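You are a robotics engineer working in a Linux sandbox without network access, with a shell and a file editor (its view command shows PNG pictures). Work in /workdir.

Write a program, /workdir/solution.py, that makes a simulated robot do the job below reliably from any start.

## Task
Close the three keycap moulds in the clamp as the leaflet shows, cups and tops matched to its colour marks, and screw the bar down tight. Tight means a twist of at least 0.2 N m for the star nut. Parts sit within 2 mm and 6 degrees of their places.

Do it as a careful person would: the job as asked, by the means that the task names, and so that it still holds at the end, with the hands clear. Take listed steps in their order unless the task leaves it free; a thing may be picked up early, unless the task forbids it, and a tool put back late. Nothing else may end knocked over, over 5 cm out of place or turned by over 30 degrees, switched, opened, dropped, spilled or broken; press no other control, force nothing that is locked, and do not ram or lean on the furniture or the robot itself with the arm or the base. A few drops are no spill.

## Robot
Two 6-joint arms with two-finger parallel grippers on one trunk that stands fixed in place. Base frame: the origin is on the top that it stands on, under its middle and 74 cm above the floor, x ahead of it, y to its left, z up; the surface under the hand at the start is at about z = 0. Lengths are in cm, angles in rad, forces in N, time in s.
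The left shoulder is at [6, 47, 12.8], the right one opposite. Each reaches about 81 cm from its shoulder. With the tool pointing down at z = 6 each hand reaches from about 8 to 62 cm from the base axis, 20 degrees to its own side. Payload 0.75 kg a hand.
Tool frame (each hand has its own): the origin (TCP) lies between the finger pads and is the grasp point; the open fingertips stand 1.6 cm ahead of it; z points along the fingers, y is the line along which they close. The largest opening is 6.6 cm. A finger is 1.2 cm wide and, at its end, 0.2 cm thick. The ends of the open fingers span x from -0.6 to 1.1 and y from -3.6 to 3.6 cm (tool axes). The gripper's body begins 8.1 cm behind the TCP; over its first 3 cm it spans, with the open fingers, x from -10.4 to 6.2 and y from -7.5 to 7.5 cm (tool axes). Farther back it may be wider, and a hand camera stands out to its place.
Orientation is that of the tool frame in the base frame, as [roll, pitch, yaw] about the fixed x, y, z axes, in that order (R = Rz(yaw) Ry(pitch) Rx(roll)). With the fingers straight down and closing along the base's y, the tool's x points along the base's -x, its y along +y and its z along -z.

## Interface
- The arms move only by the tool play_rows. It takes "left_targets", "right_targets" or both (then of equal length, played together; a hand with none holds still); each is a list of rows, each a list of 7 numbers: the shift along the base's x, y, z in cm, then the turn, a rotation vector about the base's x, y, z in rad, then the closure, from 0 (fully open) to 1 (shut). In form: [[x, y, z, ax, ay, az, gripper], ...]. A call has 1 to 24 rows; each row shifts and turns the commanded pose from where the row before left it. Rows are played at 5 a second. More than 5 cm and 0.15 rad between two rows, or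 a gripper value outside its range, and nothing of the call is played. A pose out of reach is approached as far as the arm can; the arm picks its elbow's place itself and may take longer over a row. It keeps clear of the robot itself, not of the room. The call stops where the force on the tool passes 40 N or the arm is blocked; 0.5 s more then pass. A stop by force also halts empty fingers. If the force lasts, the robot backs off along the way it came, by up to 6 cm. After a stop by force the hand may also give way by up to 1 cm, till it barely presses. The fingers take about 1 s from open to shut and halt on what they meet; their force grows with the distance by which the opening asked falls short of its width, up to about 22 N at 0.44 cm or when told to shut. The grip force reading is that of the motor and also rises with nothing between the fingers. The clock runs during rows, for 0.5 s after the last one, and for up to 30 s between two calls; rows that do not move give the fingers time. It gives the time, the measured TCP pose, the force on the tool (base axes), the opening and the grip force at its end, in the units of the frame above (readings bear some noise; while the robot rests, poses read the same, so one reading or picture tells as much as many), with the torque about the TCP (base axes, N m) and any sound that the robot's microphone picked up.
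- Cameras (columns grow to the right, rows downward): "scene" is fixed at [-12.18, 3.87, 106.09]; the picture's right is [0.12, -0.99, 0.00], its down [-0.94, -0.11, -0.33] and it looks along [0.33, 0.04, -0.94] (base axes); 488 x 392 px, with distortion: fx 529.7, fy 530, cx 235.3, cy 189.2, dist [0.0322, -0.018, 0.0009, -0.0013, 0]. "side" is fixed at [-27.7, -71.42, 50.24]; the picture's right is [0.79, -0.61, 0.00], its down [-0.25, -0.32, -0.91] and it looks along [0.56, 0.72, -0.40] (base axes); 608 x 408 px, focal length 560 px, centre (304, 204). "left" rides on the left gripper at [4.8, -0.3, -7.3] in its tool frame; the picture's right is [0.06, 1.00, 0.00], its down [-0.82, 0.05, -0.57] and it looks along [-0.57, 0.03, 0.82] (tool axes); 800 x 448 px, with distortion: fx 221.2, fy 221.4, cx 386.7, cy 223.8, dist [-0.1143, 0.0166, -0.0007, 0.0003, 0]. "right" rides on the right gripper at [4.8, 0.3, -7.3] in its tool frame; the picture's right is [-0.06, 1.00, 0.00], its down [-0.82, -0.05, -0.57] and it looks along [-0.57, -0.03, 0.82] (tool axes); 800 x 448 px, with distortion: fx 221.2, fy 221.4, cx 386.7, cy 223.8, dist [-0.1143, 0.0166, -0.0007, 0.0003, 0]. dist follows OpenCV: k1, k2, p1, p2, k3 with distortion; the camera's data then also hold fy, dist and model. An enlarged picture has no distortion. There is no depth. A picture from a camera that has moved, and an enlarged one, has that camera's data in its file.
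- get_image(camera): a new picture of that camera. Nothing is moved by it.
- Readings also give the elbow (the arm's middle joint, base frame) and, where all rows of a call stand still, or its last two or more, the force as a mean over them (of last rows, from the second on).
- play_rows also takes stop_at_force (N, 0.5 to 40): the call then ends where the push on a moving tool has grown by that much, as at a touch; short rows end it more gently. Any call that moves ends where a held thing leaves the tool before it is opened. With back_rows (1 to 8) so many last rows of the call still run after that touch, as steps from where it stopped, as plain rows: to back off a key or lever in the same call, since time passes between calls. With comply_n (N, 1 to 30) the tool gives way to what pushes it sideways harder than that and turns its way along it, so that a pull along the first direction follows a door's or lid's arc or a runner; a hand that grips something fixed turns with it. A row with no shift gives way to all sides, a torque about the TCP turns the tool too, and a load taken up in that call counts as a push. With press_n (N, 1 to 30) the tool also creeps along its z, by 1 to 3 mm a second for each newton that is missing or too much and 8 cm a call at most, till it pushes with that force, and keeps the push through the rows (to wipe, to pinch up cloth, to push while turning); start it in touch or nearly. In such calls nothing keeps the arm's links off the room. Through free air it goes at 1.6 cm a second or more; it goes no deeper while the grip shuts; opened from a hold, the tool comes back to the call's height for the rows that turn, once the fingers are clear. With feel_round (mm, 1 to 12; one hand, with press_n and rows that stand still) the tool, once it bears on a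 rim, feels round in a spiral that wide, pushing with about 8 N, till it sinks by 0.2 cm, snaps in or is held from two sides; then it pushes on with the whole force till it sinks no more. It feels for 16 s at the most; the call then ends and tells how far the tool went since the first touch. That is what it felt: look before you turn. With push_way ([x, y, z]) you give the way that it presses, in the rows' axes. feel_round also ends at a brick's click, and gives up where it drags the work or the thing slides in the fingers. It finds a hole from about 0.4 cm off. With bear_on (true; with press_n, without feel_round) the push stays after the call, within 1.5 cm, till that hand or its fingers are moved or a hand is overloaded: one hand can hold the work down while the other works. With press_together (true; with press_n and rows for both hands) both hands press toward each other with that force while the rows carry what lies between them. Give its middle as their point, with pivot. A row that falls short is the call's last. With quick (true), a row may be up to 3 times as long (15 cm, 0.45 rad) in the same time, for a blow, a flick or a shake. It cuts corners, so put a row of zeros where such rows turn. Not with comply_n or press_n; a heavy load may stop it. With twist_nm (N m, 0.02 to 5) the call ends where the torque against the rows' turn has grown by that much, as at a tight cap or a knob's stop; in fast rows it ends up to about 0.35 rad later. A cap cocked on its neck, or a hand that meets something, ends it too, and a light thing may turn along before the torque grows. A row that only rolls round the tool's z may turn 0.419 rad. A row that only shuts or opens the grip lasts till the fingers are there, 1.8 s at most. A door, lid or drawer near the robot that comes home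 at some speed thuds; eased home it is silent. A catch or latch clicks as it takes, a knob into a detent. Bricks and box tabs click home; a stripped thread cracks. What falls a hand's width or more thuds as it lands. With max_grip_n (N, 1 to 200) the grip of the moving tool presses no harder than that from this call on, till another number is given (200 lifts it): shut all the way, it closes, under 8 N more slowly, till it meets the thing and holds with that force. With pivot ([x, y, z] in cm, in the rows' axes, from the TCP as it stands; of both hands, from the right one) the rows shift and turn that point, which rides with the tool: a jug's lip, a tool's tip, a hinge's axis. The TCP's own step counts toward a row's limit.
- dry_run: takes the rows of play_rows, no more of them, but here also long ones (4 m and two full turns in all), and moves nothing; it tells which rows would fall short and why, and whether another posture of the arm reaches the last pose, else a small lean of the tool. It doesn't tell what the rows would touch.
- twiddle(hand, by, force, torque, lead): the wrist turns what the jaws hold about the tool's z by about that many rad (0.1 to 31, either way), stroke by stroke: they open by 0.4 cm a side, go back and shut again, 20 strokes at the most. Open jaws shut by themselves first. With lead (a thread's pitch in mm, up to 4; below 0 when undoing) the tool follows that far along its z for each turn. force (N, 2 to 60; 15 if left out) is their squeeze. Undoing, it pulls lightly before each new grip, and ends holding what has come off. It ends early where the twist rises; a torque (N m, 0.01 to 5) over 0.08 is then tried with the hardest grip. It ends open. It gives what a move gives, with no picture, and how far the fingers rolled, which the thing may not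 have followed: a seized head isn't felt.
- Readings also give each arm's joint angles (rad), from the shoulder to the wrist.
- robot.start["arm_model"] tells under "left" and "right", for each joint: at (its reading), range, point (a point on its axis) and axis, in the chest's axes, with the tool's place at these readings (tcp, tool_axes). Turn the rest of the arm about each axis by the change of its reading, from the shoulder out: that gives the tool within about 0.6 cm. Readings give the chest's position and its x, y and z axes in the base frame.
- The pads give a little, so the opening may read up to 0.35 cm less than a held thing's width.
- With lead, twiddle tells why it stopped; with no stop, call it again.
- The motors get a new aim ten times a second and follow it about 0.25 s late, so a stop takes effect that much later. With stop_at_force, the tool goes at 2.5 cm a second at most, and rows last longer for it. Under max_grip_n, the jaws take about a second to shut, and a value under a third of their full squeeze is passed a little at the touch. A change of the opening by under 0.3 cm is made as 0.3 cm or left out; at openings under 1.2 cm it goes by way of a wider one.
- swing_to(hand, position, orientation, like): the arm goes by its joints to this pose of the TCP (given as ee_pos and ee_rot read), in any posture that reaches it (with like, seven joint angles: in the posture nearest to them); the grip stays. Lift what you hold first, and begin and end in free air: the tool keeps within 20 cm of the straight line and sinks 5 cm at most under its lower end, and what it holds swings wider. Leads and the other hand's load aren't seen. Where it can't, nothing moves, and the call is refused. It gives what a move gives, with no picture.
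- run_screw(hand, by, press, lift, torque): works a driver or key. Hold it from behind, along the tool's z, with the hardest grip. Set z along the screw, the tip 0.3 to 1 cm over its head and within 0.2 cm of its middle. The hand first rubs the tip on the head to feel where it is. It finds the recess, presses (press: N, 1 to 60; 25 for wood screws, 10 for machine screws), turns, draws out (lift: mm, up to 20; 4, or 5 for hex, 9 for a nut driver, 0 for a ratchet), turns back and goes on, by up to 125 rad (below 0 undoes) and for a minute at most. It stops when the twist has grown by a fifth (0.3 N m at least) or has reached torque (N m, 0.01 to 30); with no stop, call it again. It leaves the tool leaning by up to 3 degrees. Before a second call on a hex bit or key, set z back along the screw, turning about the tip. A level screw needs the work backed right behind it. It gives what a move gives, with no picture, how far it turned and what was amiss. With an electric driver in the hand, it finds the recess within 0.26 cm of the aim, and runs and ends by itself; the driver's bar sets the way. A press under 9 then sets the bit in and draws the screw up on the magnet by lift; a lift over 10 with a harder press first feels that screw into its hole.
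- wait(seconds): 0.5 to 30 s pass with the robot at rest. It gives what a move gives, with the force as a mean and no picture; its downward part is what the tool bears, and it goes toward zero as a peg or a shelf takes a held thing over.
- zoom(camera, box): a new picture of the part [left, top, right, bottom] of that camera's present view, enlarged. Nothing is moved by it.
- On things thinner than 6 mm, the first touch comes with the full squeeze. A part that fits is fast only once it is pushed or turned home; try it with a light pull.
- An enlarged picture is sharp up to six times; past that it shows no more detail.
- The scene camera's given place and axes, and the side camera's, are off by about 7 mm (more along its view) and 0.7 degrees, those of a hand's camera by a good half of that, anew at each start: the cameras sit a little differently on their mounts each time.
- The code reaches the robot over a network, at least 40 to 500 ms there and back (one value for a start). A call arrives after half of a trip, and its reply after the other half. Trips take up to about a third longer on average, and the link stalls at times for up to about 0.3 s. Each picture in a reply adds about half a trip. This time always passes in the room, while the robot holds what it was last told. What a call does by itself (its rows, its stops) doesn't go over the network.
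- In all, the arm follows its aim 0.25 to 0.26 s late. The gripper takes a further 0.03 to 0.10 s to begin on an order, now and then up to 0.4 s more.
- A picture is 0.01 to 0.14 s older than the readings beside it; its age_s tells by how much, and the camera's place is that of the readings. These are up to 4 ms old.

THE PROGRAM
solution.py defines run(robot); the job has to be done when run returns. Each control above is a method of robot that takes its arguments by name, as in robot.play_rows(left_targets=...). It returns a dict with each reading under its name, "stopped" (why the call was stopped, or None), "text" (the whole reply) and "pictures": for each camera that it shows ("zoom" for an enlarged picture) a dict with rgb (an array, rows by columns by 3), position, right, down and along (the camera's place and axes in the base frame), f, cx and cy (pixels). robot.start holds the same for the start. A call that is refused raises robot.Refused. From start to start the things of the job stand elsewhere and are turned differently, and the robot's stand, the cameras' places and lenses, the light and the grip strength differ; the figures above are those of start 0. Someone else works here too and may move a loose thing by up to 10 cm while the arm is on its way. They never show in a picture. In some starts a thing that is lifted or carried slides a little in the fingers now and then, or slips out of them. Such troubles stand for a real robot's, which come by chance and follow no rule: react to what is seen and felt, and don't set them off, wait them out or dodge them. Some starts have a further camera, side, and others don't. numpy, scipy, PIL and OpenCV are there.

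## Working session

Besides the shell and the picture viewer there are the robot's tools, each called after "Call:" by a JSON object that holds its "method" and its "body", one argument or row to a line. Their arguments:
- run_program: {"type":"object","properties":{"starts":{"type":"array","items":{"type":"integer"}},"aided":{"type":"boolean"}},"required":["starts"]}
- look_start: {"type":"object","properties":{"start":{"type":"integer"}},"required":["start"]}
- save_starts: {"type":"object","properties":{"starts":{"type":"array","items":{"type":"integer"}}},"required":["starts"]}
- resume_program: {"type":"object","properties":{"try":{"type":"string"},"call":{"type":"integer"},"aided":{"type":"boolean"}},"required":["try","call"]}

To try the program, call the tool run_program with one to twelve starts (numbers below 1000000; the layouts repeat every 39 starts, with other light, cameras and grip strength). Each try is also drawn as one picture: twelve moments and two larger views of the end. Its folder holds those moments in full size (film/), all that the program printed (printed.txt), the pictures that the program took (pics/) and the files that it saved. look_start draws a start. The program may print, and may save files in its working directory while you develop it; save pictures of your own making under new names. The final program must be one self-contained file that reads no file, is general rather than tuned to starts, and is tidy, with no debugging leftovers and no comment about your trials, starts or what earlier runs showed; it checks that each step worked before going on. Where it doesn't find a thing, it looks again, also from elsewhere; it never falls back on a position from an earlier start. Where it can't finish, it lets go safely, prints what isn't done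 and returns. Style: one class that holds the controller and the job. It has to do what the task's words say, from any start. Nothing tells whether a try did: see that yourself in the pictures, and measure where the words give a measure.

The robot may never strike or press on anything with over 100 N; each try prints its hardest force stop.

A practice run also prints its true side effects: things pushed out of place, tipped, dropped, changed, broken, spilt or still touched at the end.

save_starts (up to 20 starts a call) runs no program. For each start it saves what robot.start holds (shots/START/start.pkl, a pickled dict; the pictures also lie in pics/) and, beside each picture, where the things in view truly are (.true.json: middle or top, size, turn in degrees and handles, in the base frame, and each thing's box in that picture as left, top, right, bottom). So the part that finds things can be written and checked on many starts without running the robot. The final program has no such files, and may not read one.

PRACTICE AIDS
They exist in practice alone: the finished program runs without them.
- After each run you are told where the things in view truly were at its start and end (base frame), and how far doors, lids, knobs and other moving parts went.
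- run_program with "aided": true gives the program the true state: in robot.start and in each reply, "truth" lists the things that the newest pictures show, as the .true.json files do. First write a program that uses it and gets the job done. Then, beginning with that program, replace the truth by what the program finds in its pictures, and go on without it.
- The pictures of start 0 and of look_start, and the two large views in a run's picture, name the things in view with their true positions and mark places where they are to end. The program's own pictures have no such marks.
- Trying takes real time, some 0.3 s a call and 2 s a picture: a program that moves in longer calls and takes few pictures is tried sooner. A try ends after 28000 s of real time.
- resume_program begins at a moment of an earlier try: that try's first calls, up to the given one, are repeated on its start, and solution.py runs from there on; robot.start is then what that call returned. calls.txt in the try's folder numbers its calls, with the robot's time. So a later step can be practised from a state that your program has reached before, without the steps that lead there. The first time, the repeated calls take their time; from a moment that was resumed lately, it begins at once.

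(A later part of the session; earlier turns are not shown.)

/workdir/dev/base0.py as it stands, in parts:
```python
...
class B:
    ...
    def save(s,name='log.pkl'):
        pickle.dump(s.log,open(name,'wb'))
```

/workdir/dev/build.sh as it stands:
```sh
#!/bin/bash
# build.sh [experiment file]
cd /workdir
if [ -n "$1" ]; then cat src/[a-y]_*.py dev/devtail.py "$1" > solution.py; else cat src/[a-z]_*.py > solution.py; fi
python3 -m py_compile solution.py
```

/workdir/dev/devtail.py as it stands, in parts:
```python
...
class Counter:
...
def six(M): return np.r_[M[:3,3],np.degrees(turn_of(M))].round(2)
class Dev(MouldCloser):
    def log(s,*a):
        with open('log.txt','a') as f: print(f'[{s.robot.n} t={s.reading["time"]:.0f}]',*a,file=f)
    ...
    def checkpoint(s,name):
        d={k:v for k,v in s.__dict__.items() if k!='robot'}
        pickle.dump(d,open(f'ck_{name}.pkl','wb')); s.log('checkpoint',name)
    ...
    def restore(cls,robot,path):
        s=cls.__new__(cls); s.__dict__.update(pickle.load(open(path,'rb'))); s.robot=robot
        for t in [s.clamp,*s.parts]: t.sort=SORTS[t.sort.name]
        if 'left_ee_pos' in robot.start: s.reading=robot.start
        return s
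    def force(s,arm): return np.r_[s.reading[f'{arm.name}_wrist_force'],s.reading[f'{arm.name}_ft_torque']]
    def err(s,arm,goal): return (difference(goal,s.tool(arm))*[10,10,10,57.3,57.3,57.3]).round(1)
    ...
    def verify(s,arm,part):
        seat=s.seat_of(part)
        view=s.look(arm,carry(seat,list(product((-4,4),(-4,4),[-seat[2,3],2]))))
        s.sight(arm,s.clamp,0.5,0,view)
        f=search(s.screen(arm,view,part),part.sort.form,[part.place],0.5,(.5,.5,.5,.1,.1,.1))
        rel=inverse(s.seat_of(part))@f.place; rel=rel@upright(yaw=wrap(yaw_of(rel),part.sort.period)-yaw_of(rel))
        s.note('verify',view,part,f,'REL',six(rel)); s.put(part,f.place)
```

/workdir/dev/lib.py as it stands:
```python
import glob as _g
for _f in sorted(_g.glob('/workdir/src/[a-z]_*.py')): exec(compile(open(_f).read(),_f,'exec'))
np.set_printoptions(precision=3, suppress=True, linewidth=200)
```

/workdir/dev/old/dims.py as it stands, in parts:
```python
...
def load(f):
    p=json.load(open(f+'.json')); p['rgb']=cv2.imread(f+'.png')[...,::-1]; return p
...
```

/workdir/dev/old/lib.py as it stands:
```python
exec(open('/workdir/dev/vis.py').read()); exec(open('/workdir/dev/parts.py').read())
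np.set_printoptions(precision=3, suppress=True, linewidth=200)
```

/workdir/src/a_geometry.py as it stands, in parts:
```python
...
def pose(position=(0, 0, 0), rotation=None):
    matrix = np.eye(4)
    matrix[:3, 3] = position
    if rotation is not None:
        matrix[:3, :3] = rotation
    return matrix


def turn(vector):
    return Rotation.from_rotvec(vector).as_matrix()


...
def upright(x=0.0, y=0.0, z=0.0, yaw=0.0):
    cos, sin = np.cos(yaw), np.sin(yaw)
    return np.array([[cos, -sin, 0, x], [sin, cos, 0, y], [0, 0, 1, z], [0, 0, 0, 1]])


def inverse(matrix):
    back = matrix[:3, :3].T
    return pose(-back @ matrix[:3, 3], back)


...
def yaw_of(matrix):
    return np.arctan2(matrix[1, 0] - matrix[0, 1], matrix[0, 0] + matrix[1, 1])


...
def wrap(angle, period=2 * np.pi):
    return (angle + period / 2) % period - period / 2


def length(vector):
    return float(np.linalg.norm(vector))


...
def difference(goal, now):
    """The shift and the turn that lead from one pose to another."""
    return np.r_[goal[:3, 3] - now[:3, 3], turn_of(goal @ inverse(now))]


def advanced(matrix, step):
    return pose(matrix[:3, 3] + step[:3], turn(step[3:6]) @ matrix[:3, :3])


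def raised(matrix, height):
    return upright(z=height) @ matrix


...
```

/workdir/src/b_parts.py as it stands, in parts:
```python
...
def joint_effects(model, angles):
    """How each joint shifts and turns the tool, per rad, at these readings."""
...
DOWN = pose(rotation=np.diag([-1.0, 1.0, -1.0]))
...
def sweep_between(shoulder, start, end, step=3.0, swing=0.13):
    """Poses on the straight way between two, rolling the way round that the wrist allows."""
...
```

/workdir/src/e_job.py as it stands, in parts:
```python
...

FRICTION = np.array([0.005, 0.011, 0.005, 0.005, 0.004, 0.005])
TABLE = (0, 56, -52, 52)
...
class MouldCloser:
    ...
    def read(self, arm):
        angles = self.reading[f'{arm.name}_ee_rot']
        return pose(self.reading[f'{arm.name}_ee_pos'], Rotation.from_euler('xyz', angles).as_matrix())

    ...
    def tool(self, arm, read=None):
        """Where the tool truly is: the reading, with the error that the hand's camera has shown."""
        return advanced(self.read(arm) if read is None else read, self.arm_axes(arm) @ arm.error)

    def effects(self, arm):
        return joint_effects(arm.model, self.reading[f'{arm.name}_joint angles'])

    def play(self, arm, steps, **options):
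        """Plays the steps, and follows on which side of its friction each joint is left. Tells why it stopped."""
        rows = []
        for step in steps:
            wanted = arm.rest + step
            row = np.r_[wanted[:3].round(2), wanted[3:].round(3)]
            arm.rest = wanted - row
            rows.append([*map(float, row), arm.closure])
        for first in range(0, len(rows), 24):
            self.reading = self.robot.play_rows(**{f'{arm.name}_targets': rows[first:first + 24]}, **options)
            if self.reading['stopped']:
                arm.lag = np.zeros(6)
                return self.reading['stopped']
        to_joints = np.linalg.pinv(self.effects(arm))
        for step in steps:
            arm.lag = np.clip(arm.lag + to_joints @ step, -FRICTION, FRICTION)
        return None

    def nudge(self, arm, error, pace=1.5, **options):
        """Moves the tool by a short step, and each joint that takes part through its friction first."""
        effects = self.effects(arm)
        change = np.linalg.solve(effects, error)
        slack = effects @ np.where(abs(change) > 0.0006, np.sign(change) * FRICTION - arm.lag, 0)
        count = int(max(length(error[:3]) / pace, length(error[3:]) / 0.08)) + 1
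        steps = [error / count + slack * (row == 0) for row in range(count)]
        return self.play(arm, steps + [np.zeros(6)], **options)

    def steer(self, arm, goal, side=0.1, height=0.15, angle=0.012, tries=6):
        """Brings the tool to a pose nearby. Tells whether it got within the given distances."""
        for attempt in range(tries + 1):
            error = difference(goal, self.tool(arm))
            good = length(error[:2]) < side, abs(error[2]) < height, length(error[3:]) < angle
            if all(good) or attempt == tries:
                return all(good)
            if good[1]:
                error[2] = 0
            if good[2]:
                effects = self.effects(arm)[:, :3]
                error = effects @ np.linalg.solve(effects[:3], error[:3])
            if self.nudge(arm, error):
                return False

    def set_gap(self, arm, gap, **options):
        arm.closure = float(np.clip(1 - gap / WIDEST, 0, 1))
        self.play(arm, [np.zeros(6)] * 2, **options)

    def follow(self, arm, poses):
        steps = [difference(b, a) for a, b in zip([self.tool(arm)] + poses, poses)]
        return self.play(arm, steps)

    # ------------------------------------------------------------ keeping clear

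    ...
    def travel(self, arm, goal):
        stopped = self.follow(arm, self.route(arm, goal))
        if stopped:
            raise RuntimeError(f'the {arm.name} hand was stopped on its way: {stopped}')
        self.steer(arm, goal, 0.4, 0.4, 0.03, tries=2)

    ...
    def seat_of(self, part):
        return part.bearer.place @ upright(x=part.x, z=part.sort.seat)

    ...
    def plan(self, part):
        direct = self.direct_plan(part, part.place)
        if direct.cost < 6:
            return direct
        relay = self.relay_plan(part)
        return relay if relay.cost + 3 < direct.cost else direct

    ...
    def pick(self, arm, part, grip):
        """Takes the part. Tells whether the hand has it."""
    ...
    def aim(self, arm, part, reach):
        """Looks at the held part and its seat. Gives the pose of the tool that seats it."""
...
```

View /workdir/runs/020_start0/film.png

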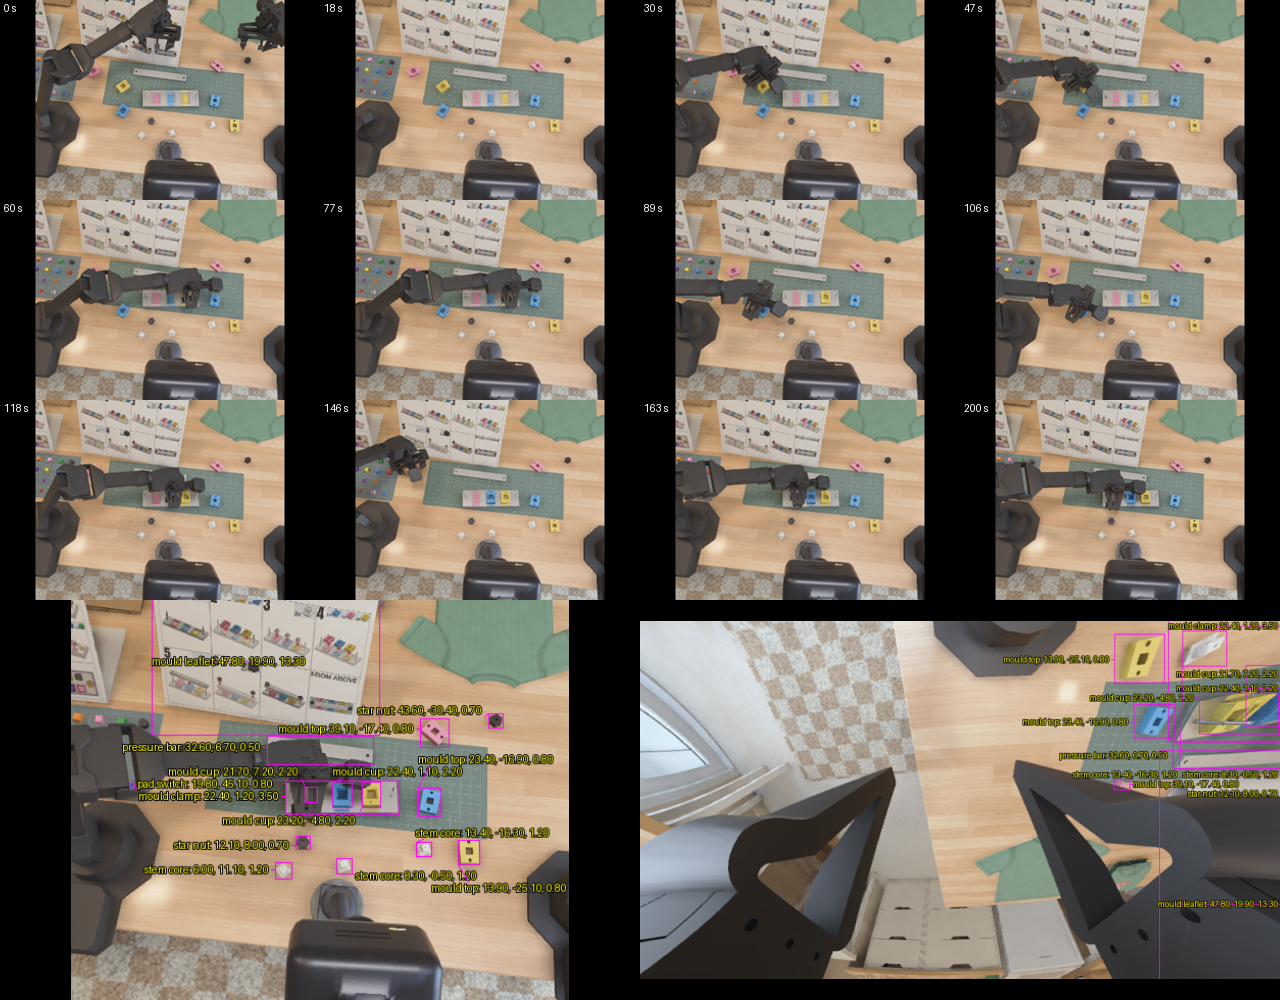

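```bash
cd /workdir && cat > dev/x5.py <<'E'
def run(robot):
    s=Dev(Counter(robot)); arm=s.arms[0]; D=[]
    t=s.tool(arm); goal=upright(22,4,14,1.6)@DOWN
    s.follow(arm,sweep_between(arm.shoulder,t,goal)); s.play(arm,[np.zeros(6)]*4)
    J=s.effects(arm); R0=s.read(arm); cmd=np.zeros(6)
    amp=np.array([1,2,1,1,1,1])*0.002
    seq=[1]*8+[-1]*12+[1]*12+[0,0]+[-8,-1,-1,0,7,1,1,0,-5,-1,6,0.5,0.5,0.5,0.25,0.25,0.25,0.25]
    for k in seq:
        d=amp*k; cmd=cmd+d
        s.play(arm,[J@d,np.zeros(6)])
        D.append(np.r_[cmd,np.linalg.solve(J,difference(s.read(arm),R0)),J.T@(s.force(arm)*[.01,.01,.01,1,1,1]),s.reading['time']])
    np.save('id.npy',np.array(D))
E
dev/build.sh dev/x5.py
```

```text
(no output)
```

Call:
{"method": "run_program", "body": {
  "starts": [0,1,2,3]
}}

```text
start 0: the program ran to its end; ended at 73 s after 54 calls; force stops 0; side effects: none; picture: runs/021_start0/film.png
truly, at the start (base frame, cm): mould clamp middle [22.4, 1.2, 3.5], turned -83.0 degrees; mould cup middle [14.8, 19.9, 1.4], turned 65.0 degrees; mould cup middle [25.2, 21.3, 1.4], turned 45.0 degrees; mould cup middle [30.7, 34.8, 1.4], turned 29.0 degrees; stem core middle [8.3, -0.5, 1.2], turned 116.0 degrees; stem core middle [6.0, 11.1, 1.2], turned 48.0 degrees; stem core middle [13.4, -16.3, 1.2], turned 111.0 degrees; mould top middle [13.9, -25.1, 0.8], turned -84.0 degrees; mould top middle [39.1, -17.4, 0.8], turned -39.0 degrees; mould top middle [23.4, -16.9, 0.8], turned -98.0 degrees; pressure bar middle [32.6, 6.7, 0.5], turned -92.0 degrees; star nut middle [12.1, 8.0, 0.7], turned 99.0 degrees; star nut middle [43.6, -30.4, 0.7], turned -6.0 degrees; mould leaflet middle [47.8, 19.9, 13.3], turned -94.0 degrees; green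 t-shirt middle [69.6, -30.0, 0.2], its own corners (two of the hem, then the upper outer ends) [[87.9, -16.5, 0.2], [87.8, -43.4, 0.5], [60.9, -50.9, 0.3], [60.9, -9.1, 0.3]], the middle of its top edge [53.6, -30.0, 0.2], 100% lying open; volume knob middle [34.2, 45.1, 0.8], turned -90.0 degrees
truly, at the end (base frame, cm): mould clamp middle [22.4, 1.2, 3.5], turned -83.0 degrees; mould cup middle [14.8, 19.9, 1.4], turned 65.0 degrees; mould cup middle [25.2, 21.3, 1.4], turned 45.0 degrees; mould cup middle [30.7, 34.8, 1.4], turned 29.0 degrees; stem core middle [8.3, -0.5, 1.2], turned 116.0 degrees; stem core middle [6.0, 11.1, 1.2], turned 48.0 degrees; stem core middle [13.4, -16.3, 1.2], turned 111.0 degrees; mould top middle [13.9, -25.1, 0.8], turned -84.0 degrees; mould top middle [39.1, -17.4, 0.8], turned -39.0 degrees; mould top middle [23.4, -16.9, 0.8], turned -98.0 degrees; pressure bar middle [32.6, 6.7, 0.5], turned -92.0 degrees; star nut middle [12.1, 8.0, 0.7], turned 99.0 degrees; star nut middle [43.6, -30.4, 0.7], turned -6.0 degrees; mould leaflet middle [47.8, 19.9, 13.3], turned -94.0 degrees; green t-shirt middle [69.6, -30.0, 0.2], its own corners (two of the hem, then the upper outer ends) [[87.9, -16.5, 0.2], [87.8, -43.4, 0.5], [60.9, -50.9, 0.3], [60.9, -9.1, 0.3]], the middle of its top edge [53.6, -30.0, 0.2], 100% lying open; pad switch middle [19.8, 45.1, 0.8], turned -94.0 degrees

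start 1: the program ran to its end; ended at 60 s after 54 calls; force stops 0; side effects: none; picture: runs/021_start1/film.png
truly, at the start (base frame, cm): mould clamp middle [25.3, 5.0, 3.5], turned 80.0 degrees; mould cup middle [28.5, 32.1, 1.4], turned -115.0 degrees; mould cup middle [22.4, 21.6, 1.4], turned -33.0 degrees; mould cup middle [5.6, 18.3, 1.4], turned 83.0 degrees; stem core middle [16.1, 5.8, 1.2], turned -175.0 degrees; stem core middle [6.9, 7.3, 1.2], turned 120.0 degrees; stem core middle [10.8, 12.3, 1.2], turned 80.0 degrees; mould top middle [48.0, -18.8, 0.8], turned -24.0 degrees; mould top middle [18.0, -20.9, 0.8], turned -163.0 degrees; mould top middle [37.3, -8.8, 0.8], turned -136.0 degrees; pressure bar middle [35.0, 14.0, 0.5], turned -97.0 degrees; star nut middle [21.2, 27.7, 0.7], turned -91.0 degrees; star nut middle [9.2, -4.2, 0.7], turned -92.0 degrees; mould leaflet middle [50.4, 32.3, 13.3], turned -90.0 degrees; volume knob middle [34.2, 55.1, 0.8], turned -90.0 degrees; pad keycap middle [29.4, 55.1, 0.6], turned -88.0 degrees
truly, at the end (base frame, cm): mould clamp middle [25.3, 5.0, 3.5], turned 80.0 degrees; mould cup middle [28.5, 32.1, 1.4], turned -115.0 degrees; mould cup middle [22.4, 21.6, 1.4], turned -33.0 degrees; mould cup middle [5.6, 18.3, 1.4], turned 83.0 degrees; stem core middle [16.1, 5.8, 1.2], turned -175.0 degrees; stem core middle [6.9, 7.3, 1.2], turned 120.0 degrees; stem core middle [10.8, 12.3, 1.2], turned 80.0 degrees; mould top middle [48.0, -18.8, 0.8], turned -24.0 degrees; mould top middle [18.0, -20.9, 0.8], turned -163.0 degrees; mould top middle [37.3, -8.8, 0.8], turned -136.0 degrees; pressure bar middle [35.0, 14.0, 0.5], turned -97.0 degrees; star nut middle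 [21.2, 27.7, 0.7], turned -91.0 degrees; star nut middle [9.2, -4.2, 0.7], turned -92.0 degrees; mould leaflet middle [50.4, 32.3, 13.3], turned -90.0 degrees; green t-shirt middle [69.7, -20.0, 0.2], its own corners (two of the hem, then the upper outer ends) [[87.9, -6.5, 0.2], [87.9, -33.4, 0.5], [60.9, -40.9, 0.3], [60.9, 0.9, 0.3]], the middle of its top edge [53.6, -20.0, 0.2], 100% lying open

start 2: the program ran to its end; ended at 70 s after 54 calls; force stops 0; side effects: none; picture: runs/021_start2/film.png
truly, at the start (base frame, cm): mould clamp middle [25.0, 0.0, 3.5], turned -90.0 degrees; mould cup middle [16.7, 2.7, 1.4], turned 105.0 degrees; mould cup middle [26.9, 16.7, 1.4], turned -115.0 degrees; mould cup middle [34.5, 13.7, 1.4], turned 100.0 degrees; stem core middle [22.8, 33.4, 1.2], turned -81.0 degrees; stem core middle [28.3, -25.0, 1.2], turned -143.0 degrees; stem core middle [8.6, -12.5, 1.2], turned 39.0 degrees; mould top middle [17.4, -20.1, 0.8], turned -114.0 degrees; mould top middle [8.8, -3.4, 0.8], turned -171.0 degrees; mould top middle [17.6, 13.2, 0.8], turned 2.0 degrees; pressure bar middle [35.0, -7.0, 0.5], turned 88.0 degrees; star nut middle [31.7, 32.0, 0.7], turned 106.0 degrees; star nut middle [21.2, -26.9, 0.7], turned 98.0 degrees; mould leaflet middle [50.5, 15.6, 13.3], turned -84.0 degrees; volume knob middle [34.2, 45.1, 0.8], turned -90.0 degrees; pad keycap middle [29.4, 45.1, 0.6], turned -88.0 degrees
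truly, at the end (base frame, cm): mould clamp middle [25.0, 0.0, 3.5], turned -90.0 degrees; mould cup middle [16.7, 2.7, 1.4], turned 105.0 degrees; mould cup middle [26.9, 16.7, 1.4], turned -115.0 degrees; mould cup middle [34.5, 13.7, 1.4], turned 100.0 degrees; stem core middle [22.8, 33.4, 1.2], turned -81.0 degrees; stem core middle [28.3, -25.0, 1.2], turned -143.0 degrees; stem core middle [8.6, -12.5, 1.2], turned 39.0 degrees; mould top middle [17.4, -20.1, 0.8], turned -114.0 degrees; mould top middle [8.8, -3.4, 0.8], turned -171.0 degrees; mould top middle [17.6, 13.2, 0.8], turned 2.0 degrees; pressure bar middle [35.0, -7.0, 0.5], turned 88.0 degrees; star nut middle [31.7, 32.0, 0.7], turned 106.0 degrees; star nut middle [21.2, -26.9, 0.7], turned 98.0 degrees; mould leaflet middle [50.5, 15.6, 13.3], turned -84.0 degrees; pad switch middle [19.8, 45.1, 0.8], turned -94.0 degrees; pad keycap middle [29.4, 45.1, 0.6], turned -88.0 degrees

start 3: the program ran to its end; ended at 57 s after 54 calls; force stops 0; side effects: none; picture: runs/021_start3/film.png
truly, at the start (base frame, cm): mould clamp middle [26.1, -3.3, 3.5], turned -90.0 degrees; mould cup middle [15.8, 10.2, 1.4], turned -31.0 degrees; mould cup middle [24.7, 33.3, 1.4], turned 80.0 degrees; mould cup middle [19.8, 19.4, 1.4], turned -176.0 degrees; stem core middle [7.1, -7.8, 1.2], turned -99.0 degrees; stem core middle [9.6, 11.8, 1.2], turned 26.0 degrees; stem core middle [31.9, 20.6, 1.2], turned 84.0 degrees; mould top middle [16.3, -8.9, 0.8], turned -178.0 degrees; mould top middle [43.1, -22.2, 0.8], turned -18.0 degrees; mould top middle [32.0, -19.7, 0.8], turned 21.0 degrees; pressure bar middle [34.6, -3.6, 0.5], turned -93.0 degrees; star nut middle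 [31.7, 12.3, 0.7], turned 161.0 degrees; star nut middle [12.2, -18.0, 0.7], turned 162.0 degrees; mould leaflet middle [49.4, 13.5, 13.3], turned -94.0 degrees; volume knob middle [34.2, 45.1, 0.8], turned -90.0 degrees; pad keycap middle [29.4, 45.1, 0.6], turned -88.0 degrees
truly, at the end (base frame, cm): mould clamp middle [26.1, -3.3, 3.5], turned -90.0 degrees; mould cup middle [15.8, 10.2, 1.4], turned -31.0 degrees; mould cup middle [24.7, 33.3, 1.4], turned 80.0 degrees; mould cup middle [19.8, 19.4, 1.4], turned -176.0 degrees; stem core middle [7.1, -7.8, 1.2], turned -99.0 degrees; stem core middle [9.6, 11.8, 1.2], turned 26.0 degrees; stem core middle [31.9, 20.6, 1.2], turned 84.0 degrees; mould top middle [16.3, -8.9, 0.8], turned -178.0 degrees; mould top middle [43.1, -22.2, 0.8], turned -18.0 degrees; mould top middle [32.0, -19.7, 0.8], turned 21.0 degrees; pressure bar middle [34.6, -3.6, 0.5], turned -93.0 degrees; star nut middle [31.7, 12.3, 0.7], turned 161.0 degrees; star nut middle [12.2, -18.0, 0.7], turned 162.0 degrees; mould leaflet middle [49.4, 13.5, 13.3], turned -94.0 degrees; pad switch middle [19.8, 45.1, 0.8], turned -94.0 degrees; pad keycap middle [29.4, 45.1, 0.6], turned -88.0 degrees
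```

```bash
cd /workdir && python3 -c "import matplotlib; print(matplotlib.__version__)"; cat > dev/p_id.py <<'E'
import numpy as np,cv2,sys
W,H=260,220
im=np.full((4*H,6*W,3),255,np.uint8)
for s in range(4):
    D=np.load(f'/workdir/runs/021_start{s}/id.npy')
    for j in range(6):
        lag=(D[:,j]-D[:,6+j])*1000
        amp=[1,2,1,1,1,1][j]
        for k in range(len(D)):
            x=j*W+5+k*5
            for v,c in((D[k,j]*1000/amp,(200,200,200)),(lag[k]/amp,(0,0,255)),(D[k,6+j]*1000/amp,(255,0,0))):
                cv2.circle(im,(x,int(s*H+H/2-v*5)),2,c,-1)
        cv2.line(im,(j*W,s*H+H//2),(j*W+W-8,s*H+H//2),(0,0,0))
cv2.imwrite('/workdir/dev/t.png',im)
np.set_printoptions(precision=1,suppress=True,linewidth=200)
D=np.load(f'/workdir/runs/021_start1/id.npy')
print(np.c_[D[:,0]*1000,(D[:,:6]-D[:,6:12])*1000,D[:,12:18]*10])
E
rm -f dev/t.png; python3 dev/p_id.py
```

```text
[[  2.    1.2  -1.6   5.6   2.6  -1.    1.1  -2.9  -0.3  10.8  -1.8   9.   -0.4]
 [  4.    2.1   1.3   7.9   4.6   1.7   2.    4.4  -7.2   0.2   1.3   4.4  -0.7]
 [  6.    0.1  -2.1  11.8   5.6  -0.6   1.1  -5.2  -3.3   2.   -3.    3.7  -0.8]
 [  8.    1.6  -0.5  11.7   1.8  -3.4  -1.8  -2.9  -3.6   6.9  -1.9   7.6  -0.7]
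 [ 10.    2.7  -0.8  13.5   3.4  -2.4  -0.8  -0.   -5.3  -2.2  -0.3   1.5  -0.6]
 [ 12.    1.   -0.7  16.4   4.8  -1.8  -0.4   3.9  -5.9  -2.8   1.4   1.2  -0.5]
 [ 14.    1.9   0.2  15.8   0.4   2.7   1.1  -3.3 -13.3 -11.6  -2.2  -1.8  -1.2]
 [ 16.   -0.2  -3.5  17.8   2.9   1.   -1.4   2.   -2.8   0.7   0.9   1.3  -0.5]
 [ 14.   -1.8  -6.9  15.1   0.7  -6.3  -1.1  -0.5  -4.    3.8  -0.1   4.6  -0.5]
 [ 12.   -4.2 -12.1  14.1   1.2   0.2  -3.6   0.    2.   -8.6  -0.   -7.2  -0.1]
 [ 10.   -6.2 -16.4  12.8  -0.5  -6.4  -6.7   1.6   3.8   4.    1.1   0.4   0.4]
 [  8.   -8.6 -19.1   8.7   1.4  -9.5  -8.5   3.2  14.1  18.    2.7   6.4   0.8]
 [  6.   -7.9 -22.9   6.9   0.1  -1.1  -7.8   1.5   5.3  -7.2   1.4  -7.8   0.9]
 [  4.   -7.2 -25.9   7.4  -1.   -6.3  -9.2  -1.1  15.1  11.6   0.7   0.5   0.9]
 [  2.   -6.  -24.9   7.7  -1.9  -5.6  -7.9   0.9  10.4   9.2   1.4   1.6   0.6]
 [  0.   -7.6 -21.4   3.8   2.3   0.3 -10.1   1.   13.1   3.    0.9  -4.2   0.6]
 [ -2.   -7.4 -26.1   8.4   0.3  -7.6 -11.8   3.1  13.6  11.5   2.    1.4   0.6]
 [ -4.   -7.6 -29.5   9.   -0.7  -9.2 -12.1   1.7  16.3  11.1   1.3   0.6   0.9]
 [ -6.   -7.6 -23.    5.8   1.2  -0.3 -12.5   2.5  10.4   0.    1.3  -5.6   0.4]
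 [ -8.   -7.4 -24.3   6.1  -0.8  -0.9 -12.4   2.5   9.7  -2.2   1.6  -6.5   0.8]
 [ -6.   -4.9 -20.2   7.9   1.6   0.2  -9.9  -0.4   2.2  -6.7   0.2  -7.    0.3]
 [ -4.   -3.1 -16.3  10.6   2.2  -4.1  -8.9   2.4   5.4   1.6   0.8  -1.9   0.2]
 [ -2.   -1.1 -12.2  12.6   2.3  -2.8  -7.6   0.7  -2.5   0.8  -0.4   2.1  -0.3]
 [  0.    1.6  -8.3  14.4   2.4  -1.1  -4.7  -1.9  -4.6  -8.8  -1.7  -4.4  -0.5]
 [  2.   -0.4  -5.5  14.6   5.3  -5.4  -4.7  -1.6  -0.4   7.4  -1.2   5.6  -0.8]
 [  4.    1.1  -4.9  14.4   0.7  -4.2  -3.5  -0.9   1.2   7.5  -1.    4.7  -0.4]
 [  6.    1.9  -3.6  17.9   2.   -2.2  -2.7   2.  -11.4  -4.5   0.2   2.   -1. ]
 [  8.   -0.   -5.   17.3   3.6  -7.1  -3.6  -1.    1.7   8.7  -0.7   5.8  -0.8]
 [ 10.    1.4  -3.   19.1  -0.2  -1.7  -3.5   2.8 -11.2  -9.3   0.8  -2.2  -0.1]
 [ 12.    0.4  -1.7  18.3   1.5  -2.8  -2.7  -1.5  -9.4  -3.7  -1.    1.4  -0.7]
 [ 14.    0.8  -5.7  19.1   3.1  -3.2  -2.5  -1.6  -3.5   1.2  -1.2   2.6  -0.8]
 [ 16.    2.1  -2.7  17.6  -1.   -0.9  -0.7  -0.2 -12.8 -13.6  -0.7  -4.    0. ]
 [ 16.    1.9  -4.   18.1  -0.3  -2.1  -1.   -0.3  -2.1  -1.2  -0.3  -0.4  -0.4]
 [ 16.    1.9  -4.   18.1  -0.3  -2.1  -1.   -1.5  -8.7  -3.4  -1.    1.5  -0.5]
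 [  0.   -5.8 -26.7   6.3  -0.5  -5.1 -12.   -0.7  17.6  13.3   0.6   1.7   0.9]
 [ -2.   -5.4 -28.1   6.4  -1.7  -6.3  -4.7  -1.2  15.6   9.7   0.2  -0.3   0.9]
 [ -4.   -3.9 -26.9   9.   -3.9  -7.6  -1.9   1.4  15.3   6.6   1.3  -2.2   0.8]
 [ -4.   -3.9 -26.9   9.   -3.9  -7.6  -1.9  -0.9  14.6   7.4   0.5  -1.    0.9]
 [ 10.    1.4  -2.9  20.3   5.   -1.2   4.9  -2.2  -8.3  -7.7  -2.5  -1.9  -1.1]
 [ 12.    3.3  -2.   18.3   1.6   0.8   0.2   0.4 -14.  -12.   -1.   -2.2  -0.8]
 [ 14.    1.1  -0.6  18.4   4.7   0.2  -2.2  -2.6  -6.8  -6.1  -1.2  -2.   -0.8]
 [ 14.    1.1  -0.6  18.4   4.7   0.2  -2.2   2.9  -9.1  -6.1   0.8  -0.5  -0.9]
 [  4.   -4.6 -21.8   9.9  -3.9  -7.5  -8.    0.9  11.6  13.4   1.5   4.6   0.9]
 [  2.   -6.6 -23.    8.5   2.6   0.5 -10.9   6.3  11.5  -3.    3.2  -7.8   0.3]
 [ 14.    2.7  -1.6  14.8   1.   -2.6   1.6   0.6  -8.8 -10.5  -0.9  -3.   -1. ]
 [ 15.    2.8   0.5  15.3   2.   -1.3   1.7  -3.6  -8.5  -9.4  -2.4  -3.   -1. ]
 [ 16.    2.    1.1  15.    3.3   1.4   0.9  -3.4  -9.   -8.7  -1.9  -1.6  -0.7]
 [ 17.   -1.2  -2.6  13.8   5.2  -2.1  -1.7  -1.5  -3.3   3.4  -0.2   3.8  -0.5]
 [ 17.5  -2.5  -1.3  13.8   5.6  -1.5  -3.   -2.5  -5.2   3.1  -1.1   5.1  -0.8]
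 [ 18.   -2.   -0.3  14.3   6.1  -1.   -2.5  -7.4  -6.6  -3.   -3.2   1.3  -0.2]
 [ 18.5  -1.6  -0.2  13.7  -0.   -0.6  -0.5  -2.6  -5.   -3.   -1.5  -0.5  -0.2]
 [ 19.   -0.3   0.2  14.4  -1.4  -0.3   0.   -1.3  -5.9  -4.7  -0.3  -1.3  -0.2]]Traceback (most recent call last):
  File "<string>", line 1, in <module>
    import matplotlib; print(matplotlib.__version__)
    ^^^^^^^^^^^^^^^^^
ModuleNotFoundError: No module named 'matplotlib'
```

View /workdir/dev/t.png

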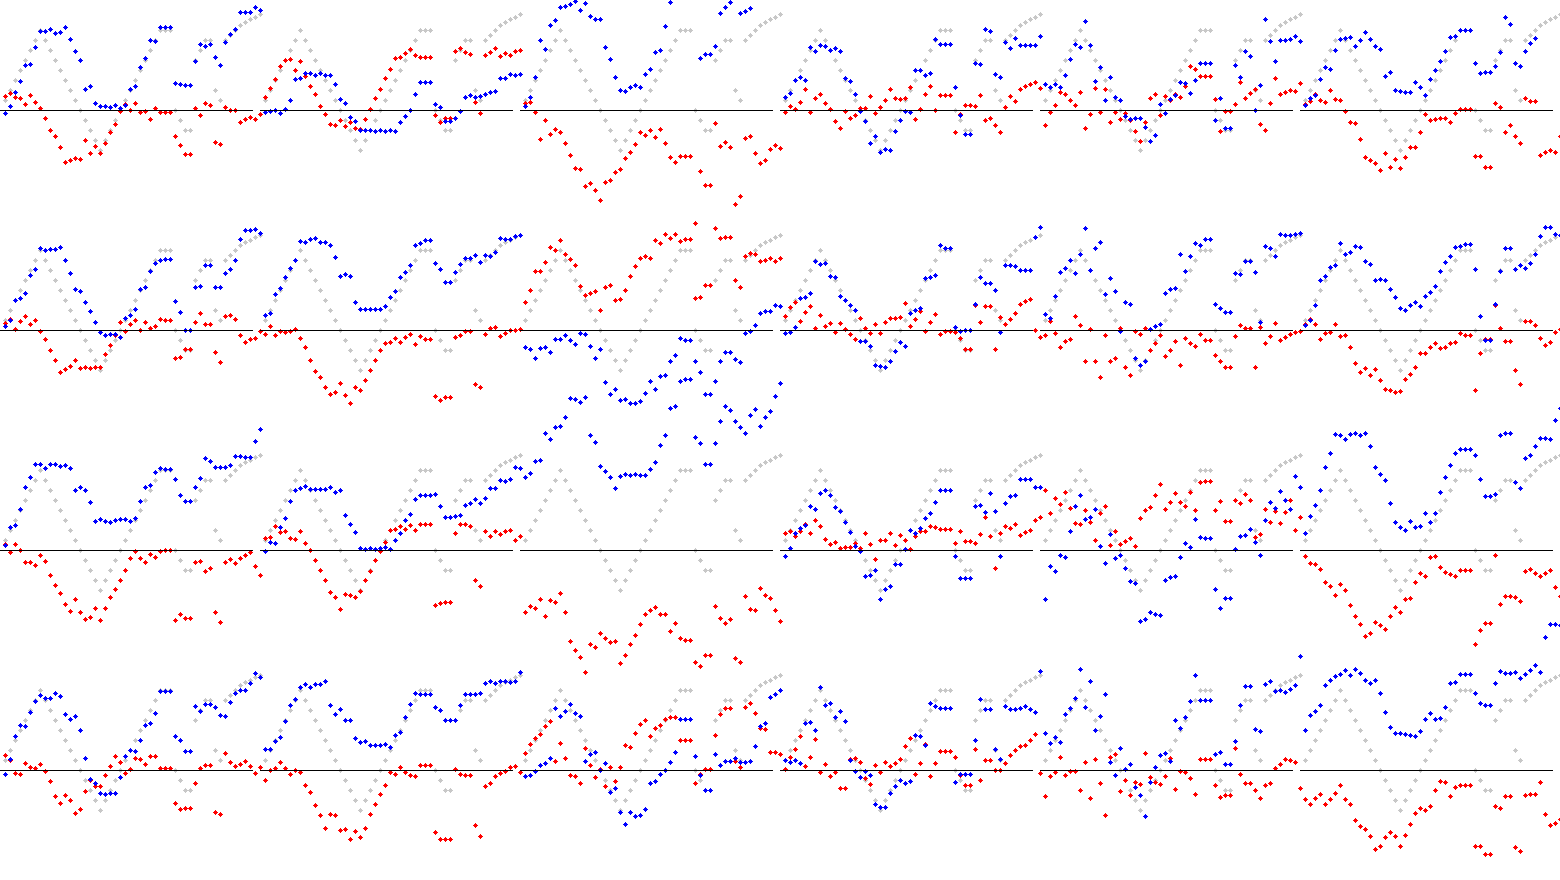

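```bash
cd /workdir && cat > dev/p_id2.py <<'E'
import numpy as np,pickle,sys
sys.path.insert(0,'/workdir/dev')
from lib import *
np.set_printoptions(precision=2,suppress=True,linewidth=200)
st=pickle.load(open('/workdir/shots/0/start.pkl','rb'))
J=joint_effects(st['arm_model']['left'],[1.2,0.35,0,1.6,0,1.2,-0.2])
R=[]
for s in range(4):
    D=np.load(f'/workdir/runs/021_start{s}/id.npy'); lag=(D[:,:6]-D[:,6:12])*1000
    plus=np.r_[27:32,38:41,44:47]; minus=np.r_[14:20,34:37]
    print(s,'half band',(lag[plus].mean(0)-lag[minus].mean(0))/2,'sd',np.r_[lag[plus]-lag[plus].mean(0),lag[minus]-lag[minus].mean(0)].std(0))
    R.append(np.r_[lag[plus]-lag[plus].mean(0),lag[minus]-lag[minus].mean(0)])
R=np.vstack(R); print(np.corrcoef(R.T))
T=R@J.T/1000; A=np.kron(np.eye(2),turn((0,0,-np.arctan2(4-47,22-6)))); T=T@A.T
print('task sd radial,tang,z mm; rot mrad',T.std(0)*[10,10,10,1e3,1e3,1e3]); print(np.corrcoef(T.T))
E
python3 dev/p_id2.py
```

```text
0 half band [ 3.88 14.09  4.17  0.91  2.97  5.1 ] sd [1.16 1.49 2.77 1.87 3.1  1.71]
1 half band [ 4.08 11.75  5.32  1.44  1.51  4.48] sd [1.12 2.17 1.69 1.77 2.76 3.09]
2 half band [ 5.43 14.14  3.32  1.38  2.49  4.79] sd [1.14 1.85 2.29 1.39 2.54 2.38]
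3 half band [ 3.45 11.62  5.67  1.11  1.06  5.05] sd [1.95 2.67 1.87 2.08 2.47 1.54]
[[ 1.   -0.18  0.04 -0.47 -0.19  0.48]
 [-0.18  1.   -0.51  0.25  0.57  0.02]
 [ 0.04 -0.51  1.   -0.12 -0.69  0.08]
 [-0.47  0.25 -0.12  1.    0.31 -0.16]
 [-0.19  0.57 -0.69  0.31  1.   -0.17]
 [ 0.48  0.02  0.08 -0.16 -0.17  1.  ]]
task sd radial,tang,z mm; rot mrad [0.51 0.53 0.8  1.69 3.2  2.2 ]
[[ 1.   -0.08  0.54  0.23 -0.66 -0.12]
 [-0.08  1.   -0.06  0.08  0.06  0.04]
 [ 0.54 -0.06  1.    0.21 -0.72 -0.25]
 [ 0.23  0.08  0.21  1.   -0.36 -0.43]
 [-0.66  0.06 -0.72 -0.36  1.    0.18]
 [-0.12  0.04 -0.25 -0.43  0.18  1.  ]]
```

```bash
cd /workdir && python3 - <<'E'
import re
p='src/e_job.py'; s=open(p).read()
s=s.replace("FRICTION = np.array([0.005, 0.011, 0.005, 0.005, 0.004, 0.005])","FRICTION = np.array([0.0042, 0.0125, 0.0046, 0.0012, 0.002, 0.005])")
a=s.index("    def play(self"); b=s.index("    def steer(self")
s=s[:a]+'''    def play(self, arm, steps, **options):
        """Plays the steps of one hand. Tells why it was stopped, if it was."""
        rows = []
        for step in steps:
            wanted = arm.rest + step
            row = np.r_[wanted[:3].round(2), wanted[3:].round(3)]
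            arm.rest = wanted - row
            rows.append([*map(float, row), arm.closure])
        for first in range(0, len(rows), 24):
            self.reading = self.robot.play_rows(**{f'{arm.name}_targets': rows[first:first + 24]}, **options)
            if self.reading['stopped']:
                arm.lag = np.zeros(6)
                return self.reading['stopped']
        return None

    def nudge(self, arm, error, pace=1.5):
        """Moves the tool by a short step, and each joint that takes part through its friction first."""
        effects, before = self.effects(arm), self.read(arm)
        change = np.linalg.solve(effects, error)
        driven, edge = abs(change) > 0.0006, np.sign(change) * FRICTION
        slack = effects @ np.where(driven, edge - arm.lag, 0)
        count = int(max(length(error[:3]) / pace, length(error[3:]) / 0.08)) + 1
        stopped = self.play(arm, [error / count + slack * (row == 0) for row in range(count)] + [np.zeros(6)])
        if not stopped:
            arm.lag += np.linalg.solve(effects, error + slack - difference(self.read(arm), before))
            arm.lag += driven * min(0.4 + 0.4 * length(error[:3]), 1) * (edge - arm.lag)
        return stopped

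    def relax(self, arm):
        """Takes the strain out of the joints, so that the hand stays where it is when it lets go."""
        self.play(arm, [-self.effects(arm) @ arm.lag, np.zeros(6)])
        arm.lag = np.zeros(6)

'''+s[b:]
s=s.replace('''        return self.play(arm, steps)

    # ---''','''        stopped = self.play(arm, steps)
        to_joints = np.linalg.pinv(self.effects(arm))
        for step in [] if stopped else steps:
            arm.lag = np.clip(arm.lag + to_joints @ step, -FRICTION, FRICTION)
        return stopped

    # ---''')
open(p,'w').write(s)
E
cat > dev/x6.py <<'E'
def run(robot):
    s=Dev.restore(Counter(robot),'/workdir/runs/020_start0/ck_cups.pkl'); s.robot.n=123
    arm=s.arms[0]; s.nudge(arm,np.r_[0,0,3,0,0,0])
    part=s.cores[1]; cs=sorted(s.cores,key=lambda c:-c.place[1,3]); part.place,cs[0].place=cs[0].place,part.place
    pl=s.plan(part); arm=pl.arm; s.log('PLAN',part.sort.name,arm.name,pl.cost,pl.spot)
    if not s.pick(arm,part,pl.grip): s.log('pick failed'); return
    s.travel(arm,raised(pl.tool,part.sort.entry+2.5))
    goal=s.aim(arm,part,2)
    s.log('steer',s.steer(arm,raised(goal,part.sort.entry+0.8),0.15,0.2),s.err(arm,goal))
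    goal=s.aim(arm,part,0.5)
    s.log('steer',s.steer(arm,raised(goal,0.7),0.1,0.15,tries=10),s.err(arm,goal),s.force(arm))
    goal=s.aim(arm,part,0.5)
    s.checkpoint('core')
    rng=np.random.default_rng(0); base=raised(goal,1.6); play=s.nudge
    for i in range(10):
        goal=advanced(base,np.r_[rng.normal(size=3)*[.2,.2,.2],rng.normal(size=3)*0.01]); E=[]
        def nudge(a,e,**k):
            r=play(a,e,**k); E.append((difference(goal,s.tool(a))[:3]*10).round(1).tolist()); return r
        s.nudge=nudge
        s.log(s.steer(arm,goal,0.04,0.1,0.015,tries=10),E)
E
dev/build.sh dev/x6.py
```

```text
(no output)
```

Call:
{"method": "resume_program", "body": {
  "try": "020_start0",
  "call": 123
}}

```text
start 0: the program ran to its end; ended at 330 s after 94 calls; force stops 0; side effects: cast core is still touched; picture: runs/022_start0/film.png
truly, at the start (base frame, cm): mould clamp middle [22.4, 1.2, 3.5], turned -83.0 degrees; mould cup middle [14.8, 19.9, 1.4], turned 65.0 degrees; mould cup middle [25.2, 21.3, 1.4], turned 45.0 degrees; mould cup middle [30.7, 34.8, 1.4], turned 29.0 degrees; stem core middle [8.3, -0.5, 1.2], turned 116.0 degrees; stem core middle [6.0, 11.1, 1.2], turned 48.0 degrees; stem core middle [13.4, -16.3, 1.2], turned 111.0 degrees; mould top middle [13.9, -25.1, 0.8], turned -84.0 degrees; mould top middle [39.1, -17.4, 0.8], turned -39.0 degrees; mould top middle [23.4, -16.9, 0.8], turned -98.0 degrees; pressure bar middle [32.6, 6.7, 0.5], turned -92.0 degrees; star nut middle [12.1, 8.0, 0.7], turned 99.0 degrees; star nut middle [43.6, -30.4, 0.7], turned -6.0 degrees; mould leaflet middle [47.8, 19.9, 13.3], turned -94.0 degrees; green t-shirt middle [69.6, -30.0, 0.2], its own corners (two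 of the hem, then the upper outer ends) [[87.9, -16.5, 0.2], [87.8, -43.4, 0.5], [60.9, -50.9, 0.3], [60.9, -9.1, 0.3]], the middle of its top edge [53.6, -30.0, 0.2], 100% lying open; volume knob middle [34.2, 45.1, 0.8], turned -90.0 degrees
truly, at the end (base frame, cm): mould clamp middle [22.4, 1.2, 3.5], turned -83.0 degrees; mould cup middle [22.4, 1.1, 2.2], turned 97.0 degrees; mould cup middle [23.2, -4.8, 2.2], turned 97.0 degrees; mould cup middle [21.7, 7.2, 2.2], turned 97.0 degrees; stem core middle [8.3, -0.5, 1.2], turned 116.0 degrees; stem core middle [22.2, 1.2, 4.7], turned -83.0 degrees; stem core middle [13.4, -16.3, 1.2], turned 111.0 degrees; mould top middle [13.9, -25.1, 0.8], turned -84.0 degrees; mould top middle [39.1, -17.4, 0.8], turned -39.0 degrees; mould top middle [23.4, -16.9, 0.8], turned -98.0 degrees; pressure bar middle [32.6, 6.7, 0.5], turned -92.0 degrees; star nut middle [12.1, 8.0, 0.7], turned 99.0 degrees; star nut middle [43.6, -30.4, 0.7], turned -6.0 degrees; mould leaflet middle [47.8, 19.9, 13.3], turned -94.0 degrees; pad switch middle [19.8, 45.1, 0.8], turned -94.0 degrees
```

```bash
cd /workdir && cat runs/022_start0/log.txt; ls runs/022_start0/ov
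```

```text
[124 t=202] PLAN core left 4.0108777258790855 None
[128 t=210] #29 sight core [ 5.37 10.44 -0.08  0.18 -0.47 46.72] q=0.81 n=246 [0.22 0.22 0.83 0.49 0.49 0.52]
[131 t=214] #30 sight core [ 5.34 10.39 -0.07  0.03  0.08 46.68] q=0.79 n=273 [0.11 0.12 0.32 0.33 0.32 0.29]
[138 t=224] at grip [ 0.065 -0.018 -0.056 -0.     0.003 -0.002]
[139 t=226] gap 1.2 22.0
[141 t=227] #31 hold core [ 5.39 10.29  2.95 -0.24 -0.09 46.77] q=0.89 n=162 [0.15 0.16 0.38 0.48 0.47 0.47] [-0.  -0.3  0.   0.4  0.  -0.1]
[145 t=236] #32 hold core [ 21.74   0.12   5.51  -0.03  -0.32 -84.84] q=0.82 n=164 [0.28 0.23 0.68 0.89 0.75 0.85] [ 0.1  0.  -0.2 -0.1 -0.1 -0. ]
[145 t=236] #33 sight clamp [21.96  0.44  0.15 -0.39  0.35 94.96] q=0.91 n=152 [0.15 0.14 0.36 0.71 1.57 0.18]
[145 t=236] #34 bearer cup [21.96  0.51  0.68  0.13 -0.28 95.06] q=0.81 n=337 [0.08 0.1  0.18 0.17 0.17 0.21] [-0.004 -0.005  0.06 ]
[147 t=240] steer True [  0.8   0.4 -19.5  -0.1  -0.1   0.2]
[148 t=240] #35 hold core [ 21.85   0.46   3.74   0.17   0.2  -85.05] q=0.83 n=167 [0.25 0.21 0.58 0.77 0.69 0.76] [ 0.   0.  -0.1 -0.  -0.1 -0. ]
[148 t=240] #36 sight clamp [21.96  0.49  0.   -0.03  0.04 94.97] q=0.91 n=144 [0.11 0.16 0.28 0.67 1.11 0.19]
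[148 t=240] #37 bearer cup [21.96  0.49  0.68  0.13 -0.27 95.09] q=0.74 n=289 [0.09 0.1  0.18 0.17 0.17 0.2 ] [-0.01   0.     0.058]
[152 t=246] steer True [ 0.3  0.8 -6.3 -0.   0.1 -0. ] [ 1.2  -1.    2.    0.08 -0.04 -0.01]
[153 t=246] #38 hold core [ 21.91   0.4    2.36   0.19  -0.01 -84.88] q=0.86 n=165 [0.25 0.2  0.58 0.77 0.68 0.69] [-0.1  0.   0.   0.  -0.1  0. ]
[153 t=246] #39 sight clamp [21.97  0.52 -0.03  0.14 -0.13 94.95] q=0.93 n=126 [0.11 0.12 0.22 0.39 1.3  0.19]
[153 t=246] #40 bearer cup [21.97  0.5   0.68  0.14 -0.25 95.12] q=0.73 n=229 [0.09 0.09 0.16 0.17 0.17 0.2 ] [-0.004  0.006  0.06 ]
[153 t=246] checkpoint core
[162 t=259] True [[-0.5, 0.7, 2.0], [0.7, -1.7, 1.6], [0.4, -0.9, 0.9], [0.1, 0.4, 1.6], [-0.1, 0.9, -0.7], [-0.1, 0.9, -0.7], [-0.2, 1.2, -1.9], [0.6, -0.9, 0.4], [0.4, 0.1, 1.0]]
[168 t=266] True [[-1.2, -0.2, -2.5], [0.2, -0.5, -0.9], [0.2, -0.5, 0.5], [0.5, 0.2, 2.2], [-0.3, 1.2, 0.3], [0.1, 0.2, 0.8]]
[178 t=279] False [[0.8, -0.6, -0.3], [-0.4, -0.9, -0.2], [-0.4, -0.9, 0.0], [-0.4, -0.9, 0.0], [-0.1, -0.1, 0.4], [1.7, 0.1, 0.7], [0.2, 0.7, 1.2], [-0.7, 1.1, -0.6], [-0.4, 0.4, -0.5], [-0.4, 0.4, -0.5]]
[188 t=292] False [[1.0, -2.0, 1.2], [0.6, -0.4, 0.4], [0.6, -0.4, 0.4], [-0.1, 0.4, -0.4], [-1.0, 0.9, -1.3], [-1.0, 0.7, -1.3], [0.1, 0.4, 0.7], [0.6, -1.2, 0.4], [0.3, -1.1, 0.5], [0.7, -0.9, 0.5]]
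[195 t=302] True [[0.5, 2.0, -1.0], [0.6, 1.9, -1.0], [-0.2, 1.3, -1.4], [-0.1, 0.6, -0.5], [-0.1, 0.6, -0.5], [-0.9, -0.3, -0.9], [-0.2, -0.1, -0.8]]
[198 t=306] True [[0.6, -1.7, 1.1], [0.2, -0.8, 0.4], [-0.2, 0.0, 0.6]]
[201 t=309] True [[-0.5, -0.6, 1.3], [-0.5, -0.6, 1.2], [-0.3, 0.1, -0.0]]
[205 t=314] True [[-1.3, 0.4, -2.0], [1.5, 0.2, -0.8], [0.2, -1.0, 0.1], [-0.3, -0.2, 0.5]]
[208 t=318] True [[0.3, 1.6, -1.0], [0.3, 0.8, -1.5], [-0.3, -0.1, 0.3]]
[217 t=330] True [[1.3, -1.6, 1.8], [0.0, -1.3, 1.4], [-0.6, -0.5, -0.0], [-0.4, 0.4, 0.6], [-0.4, 0.8, 0.1], [-0.4, 0.8, 0.1], [-0.4, 0.8, 0.1], [-0.2, 1.0, -1.1], [0.1, 0.3, 0.4]]
029_sight_core.jpg
030_sight_core.jpg
031_hold_core.jpg
032_hold_core.jpg
033_sight_clamp.jpg
034_bearer_cup.jpg
035_hold_core.jpg
036_sight_clamp.jpg
037_bearer_cup.jpg
038_hold_core.jpg
039_sight_clamp.jpg
040_bearer_cup.jpg
```

```bash
cd /workdir && cat > dev/x7.py <<'E'
def run(robot):
    s=Dev.restore(Counter(robot),'/workdir/runs/022_start0/ck_core.pkl'); s.robot.n=153
    arm=s.arms[0]; part=s.cores[1]; grip=arm.grip
    for off in [(0,0),(0.08,0),(0,0.08),(0.07,0.07),(-0.12,0),(0,-0.12),(-0.1,-0.1),(0,0)]:
        goal=s.aim(arm,part,0.5)
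        s.steer(arm,pose((*off,0.55))@goal,0.04,0.12,tries=12)
        goal=s.aim(arm,part,0.5)
        rel=inverse(s.seat_of(part))@s.tool(arm)@arm.hold; rel=rel@upright(yaw=wrap(yaw_of(rel),np.pi/2)-yaw_of(rel))
        s.log('RELEASE',six(rel))
        part.place=s.seat_of(part); arm.load=None; part.seated=True
        s.set_gap(arm,2.0); s.nudge(arm,np.r_[0,0,1.8,0,0,0]); s.set_gap(arm,4.0); s.verify(arm,part)
        s.set_gap(arm,2.0)
        place=upright(*part.place[:3,3],yaw_of(part.place))
        g=min((place@upright(yaw=k*np.pi/2)@grip.tool for k in range(4)),key=lambda T:length(difference(T,s.tool(arm))[3:]))
        s.steer(arm,raised(g,1.2),0.1,0.2); s.steer(arm,raised(g,0.1),0.08,0.1); s.set_gap(arm,0)
        arm.load=part; part.seated=False; arm.hold=inverse(s.tool(arm))@place
        s.nudge(arm,np.r_[0,0,0.8,0,0,0])
E
dev/build.sh dev/x7.py
```

```text
(no output)
```

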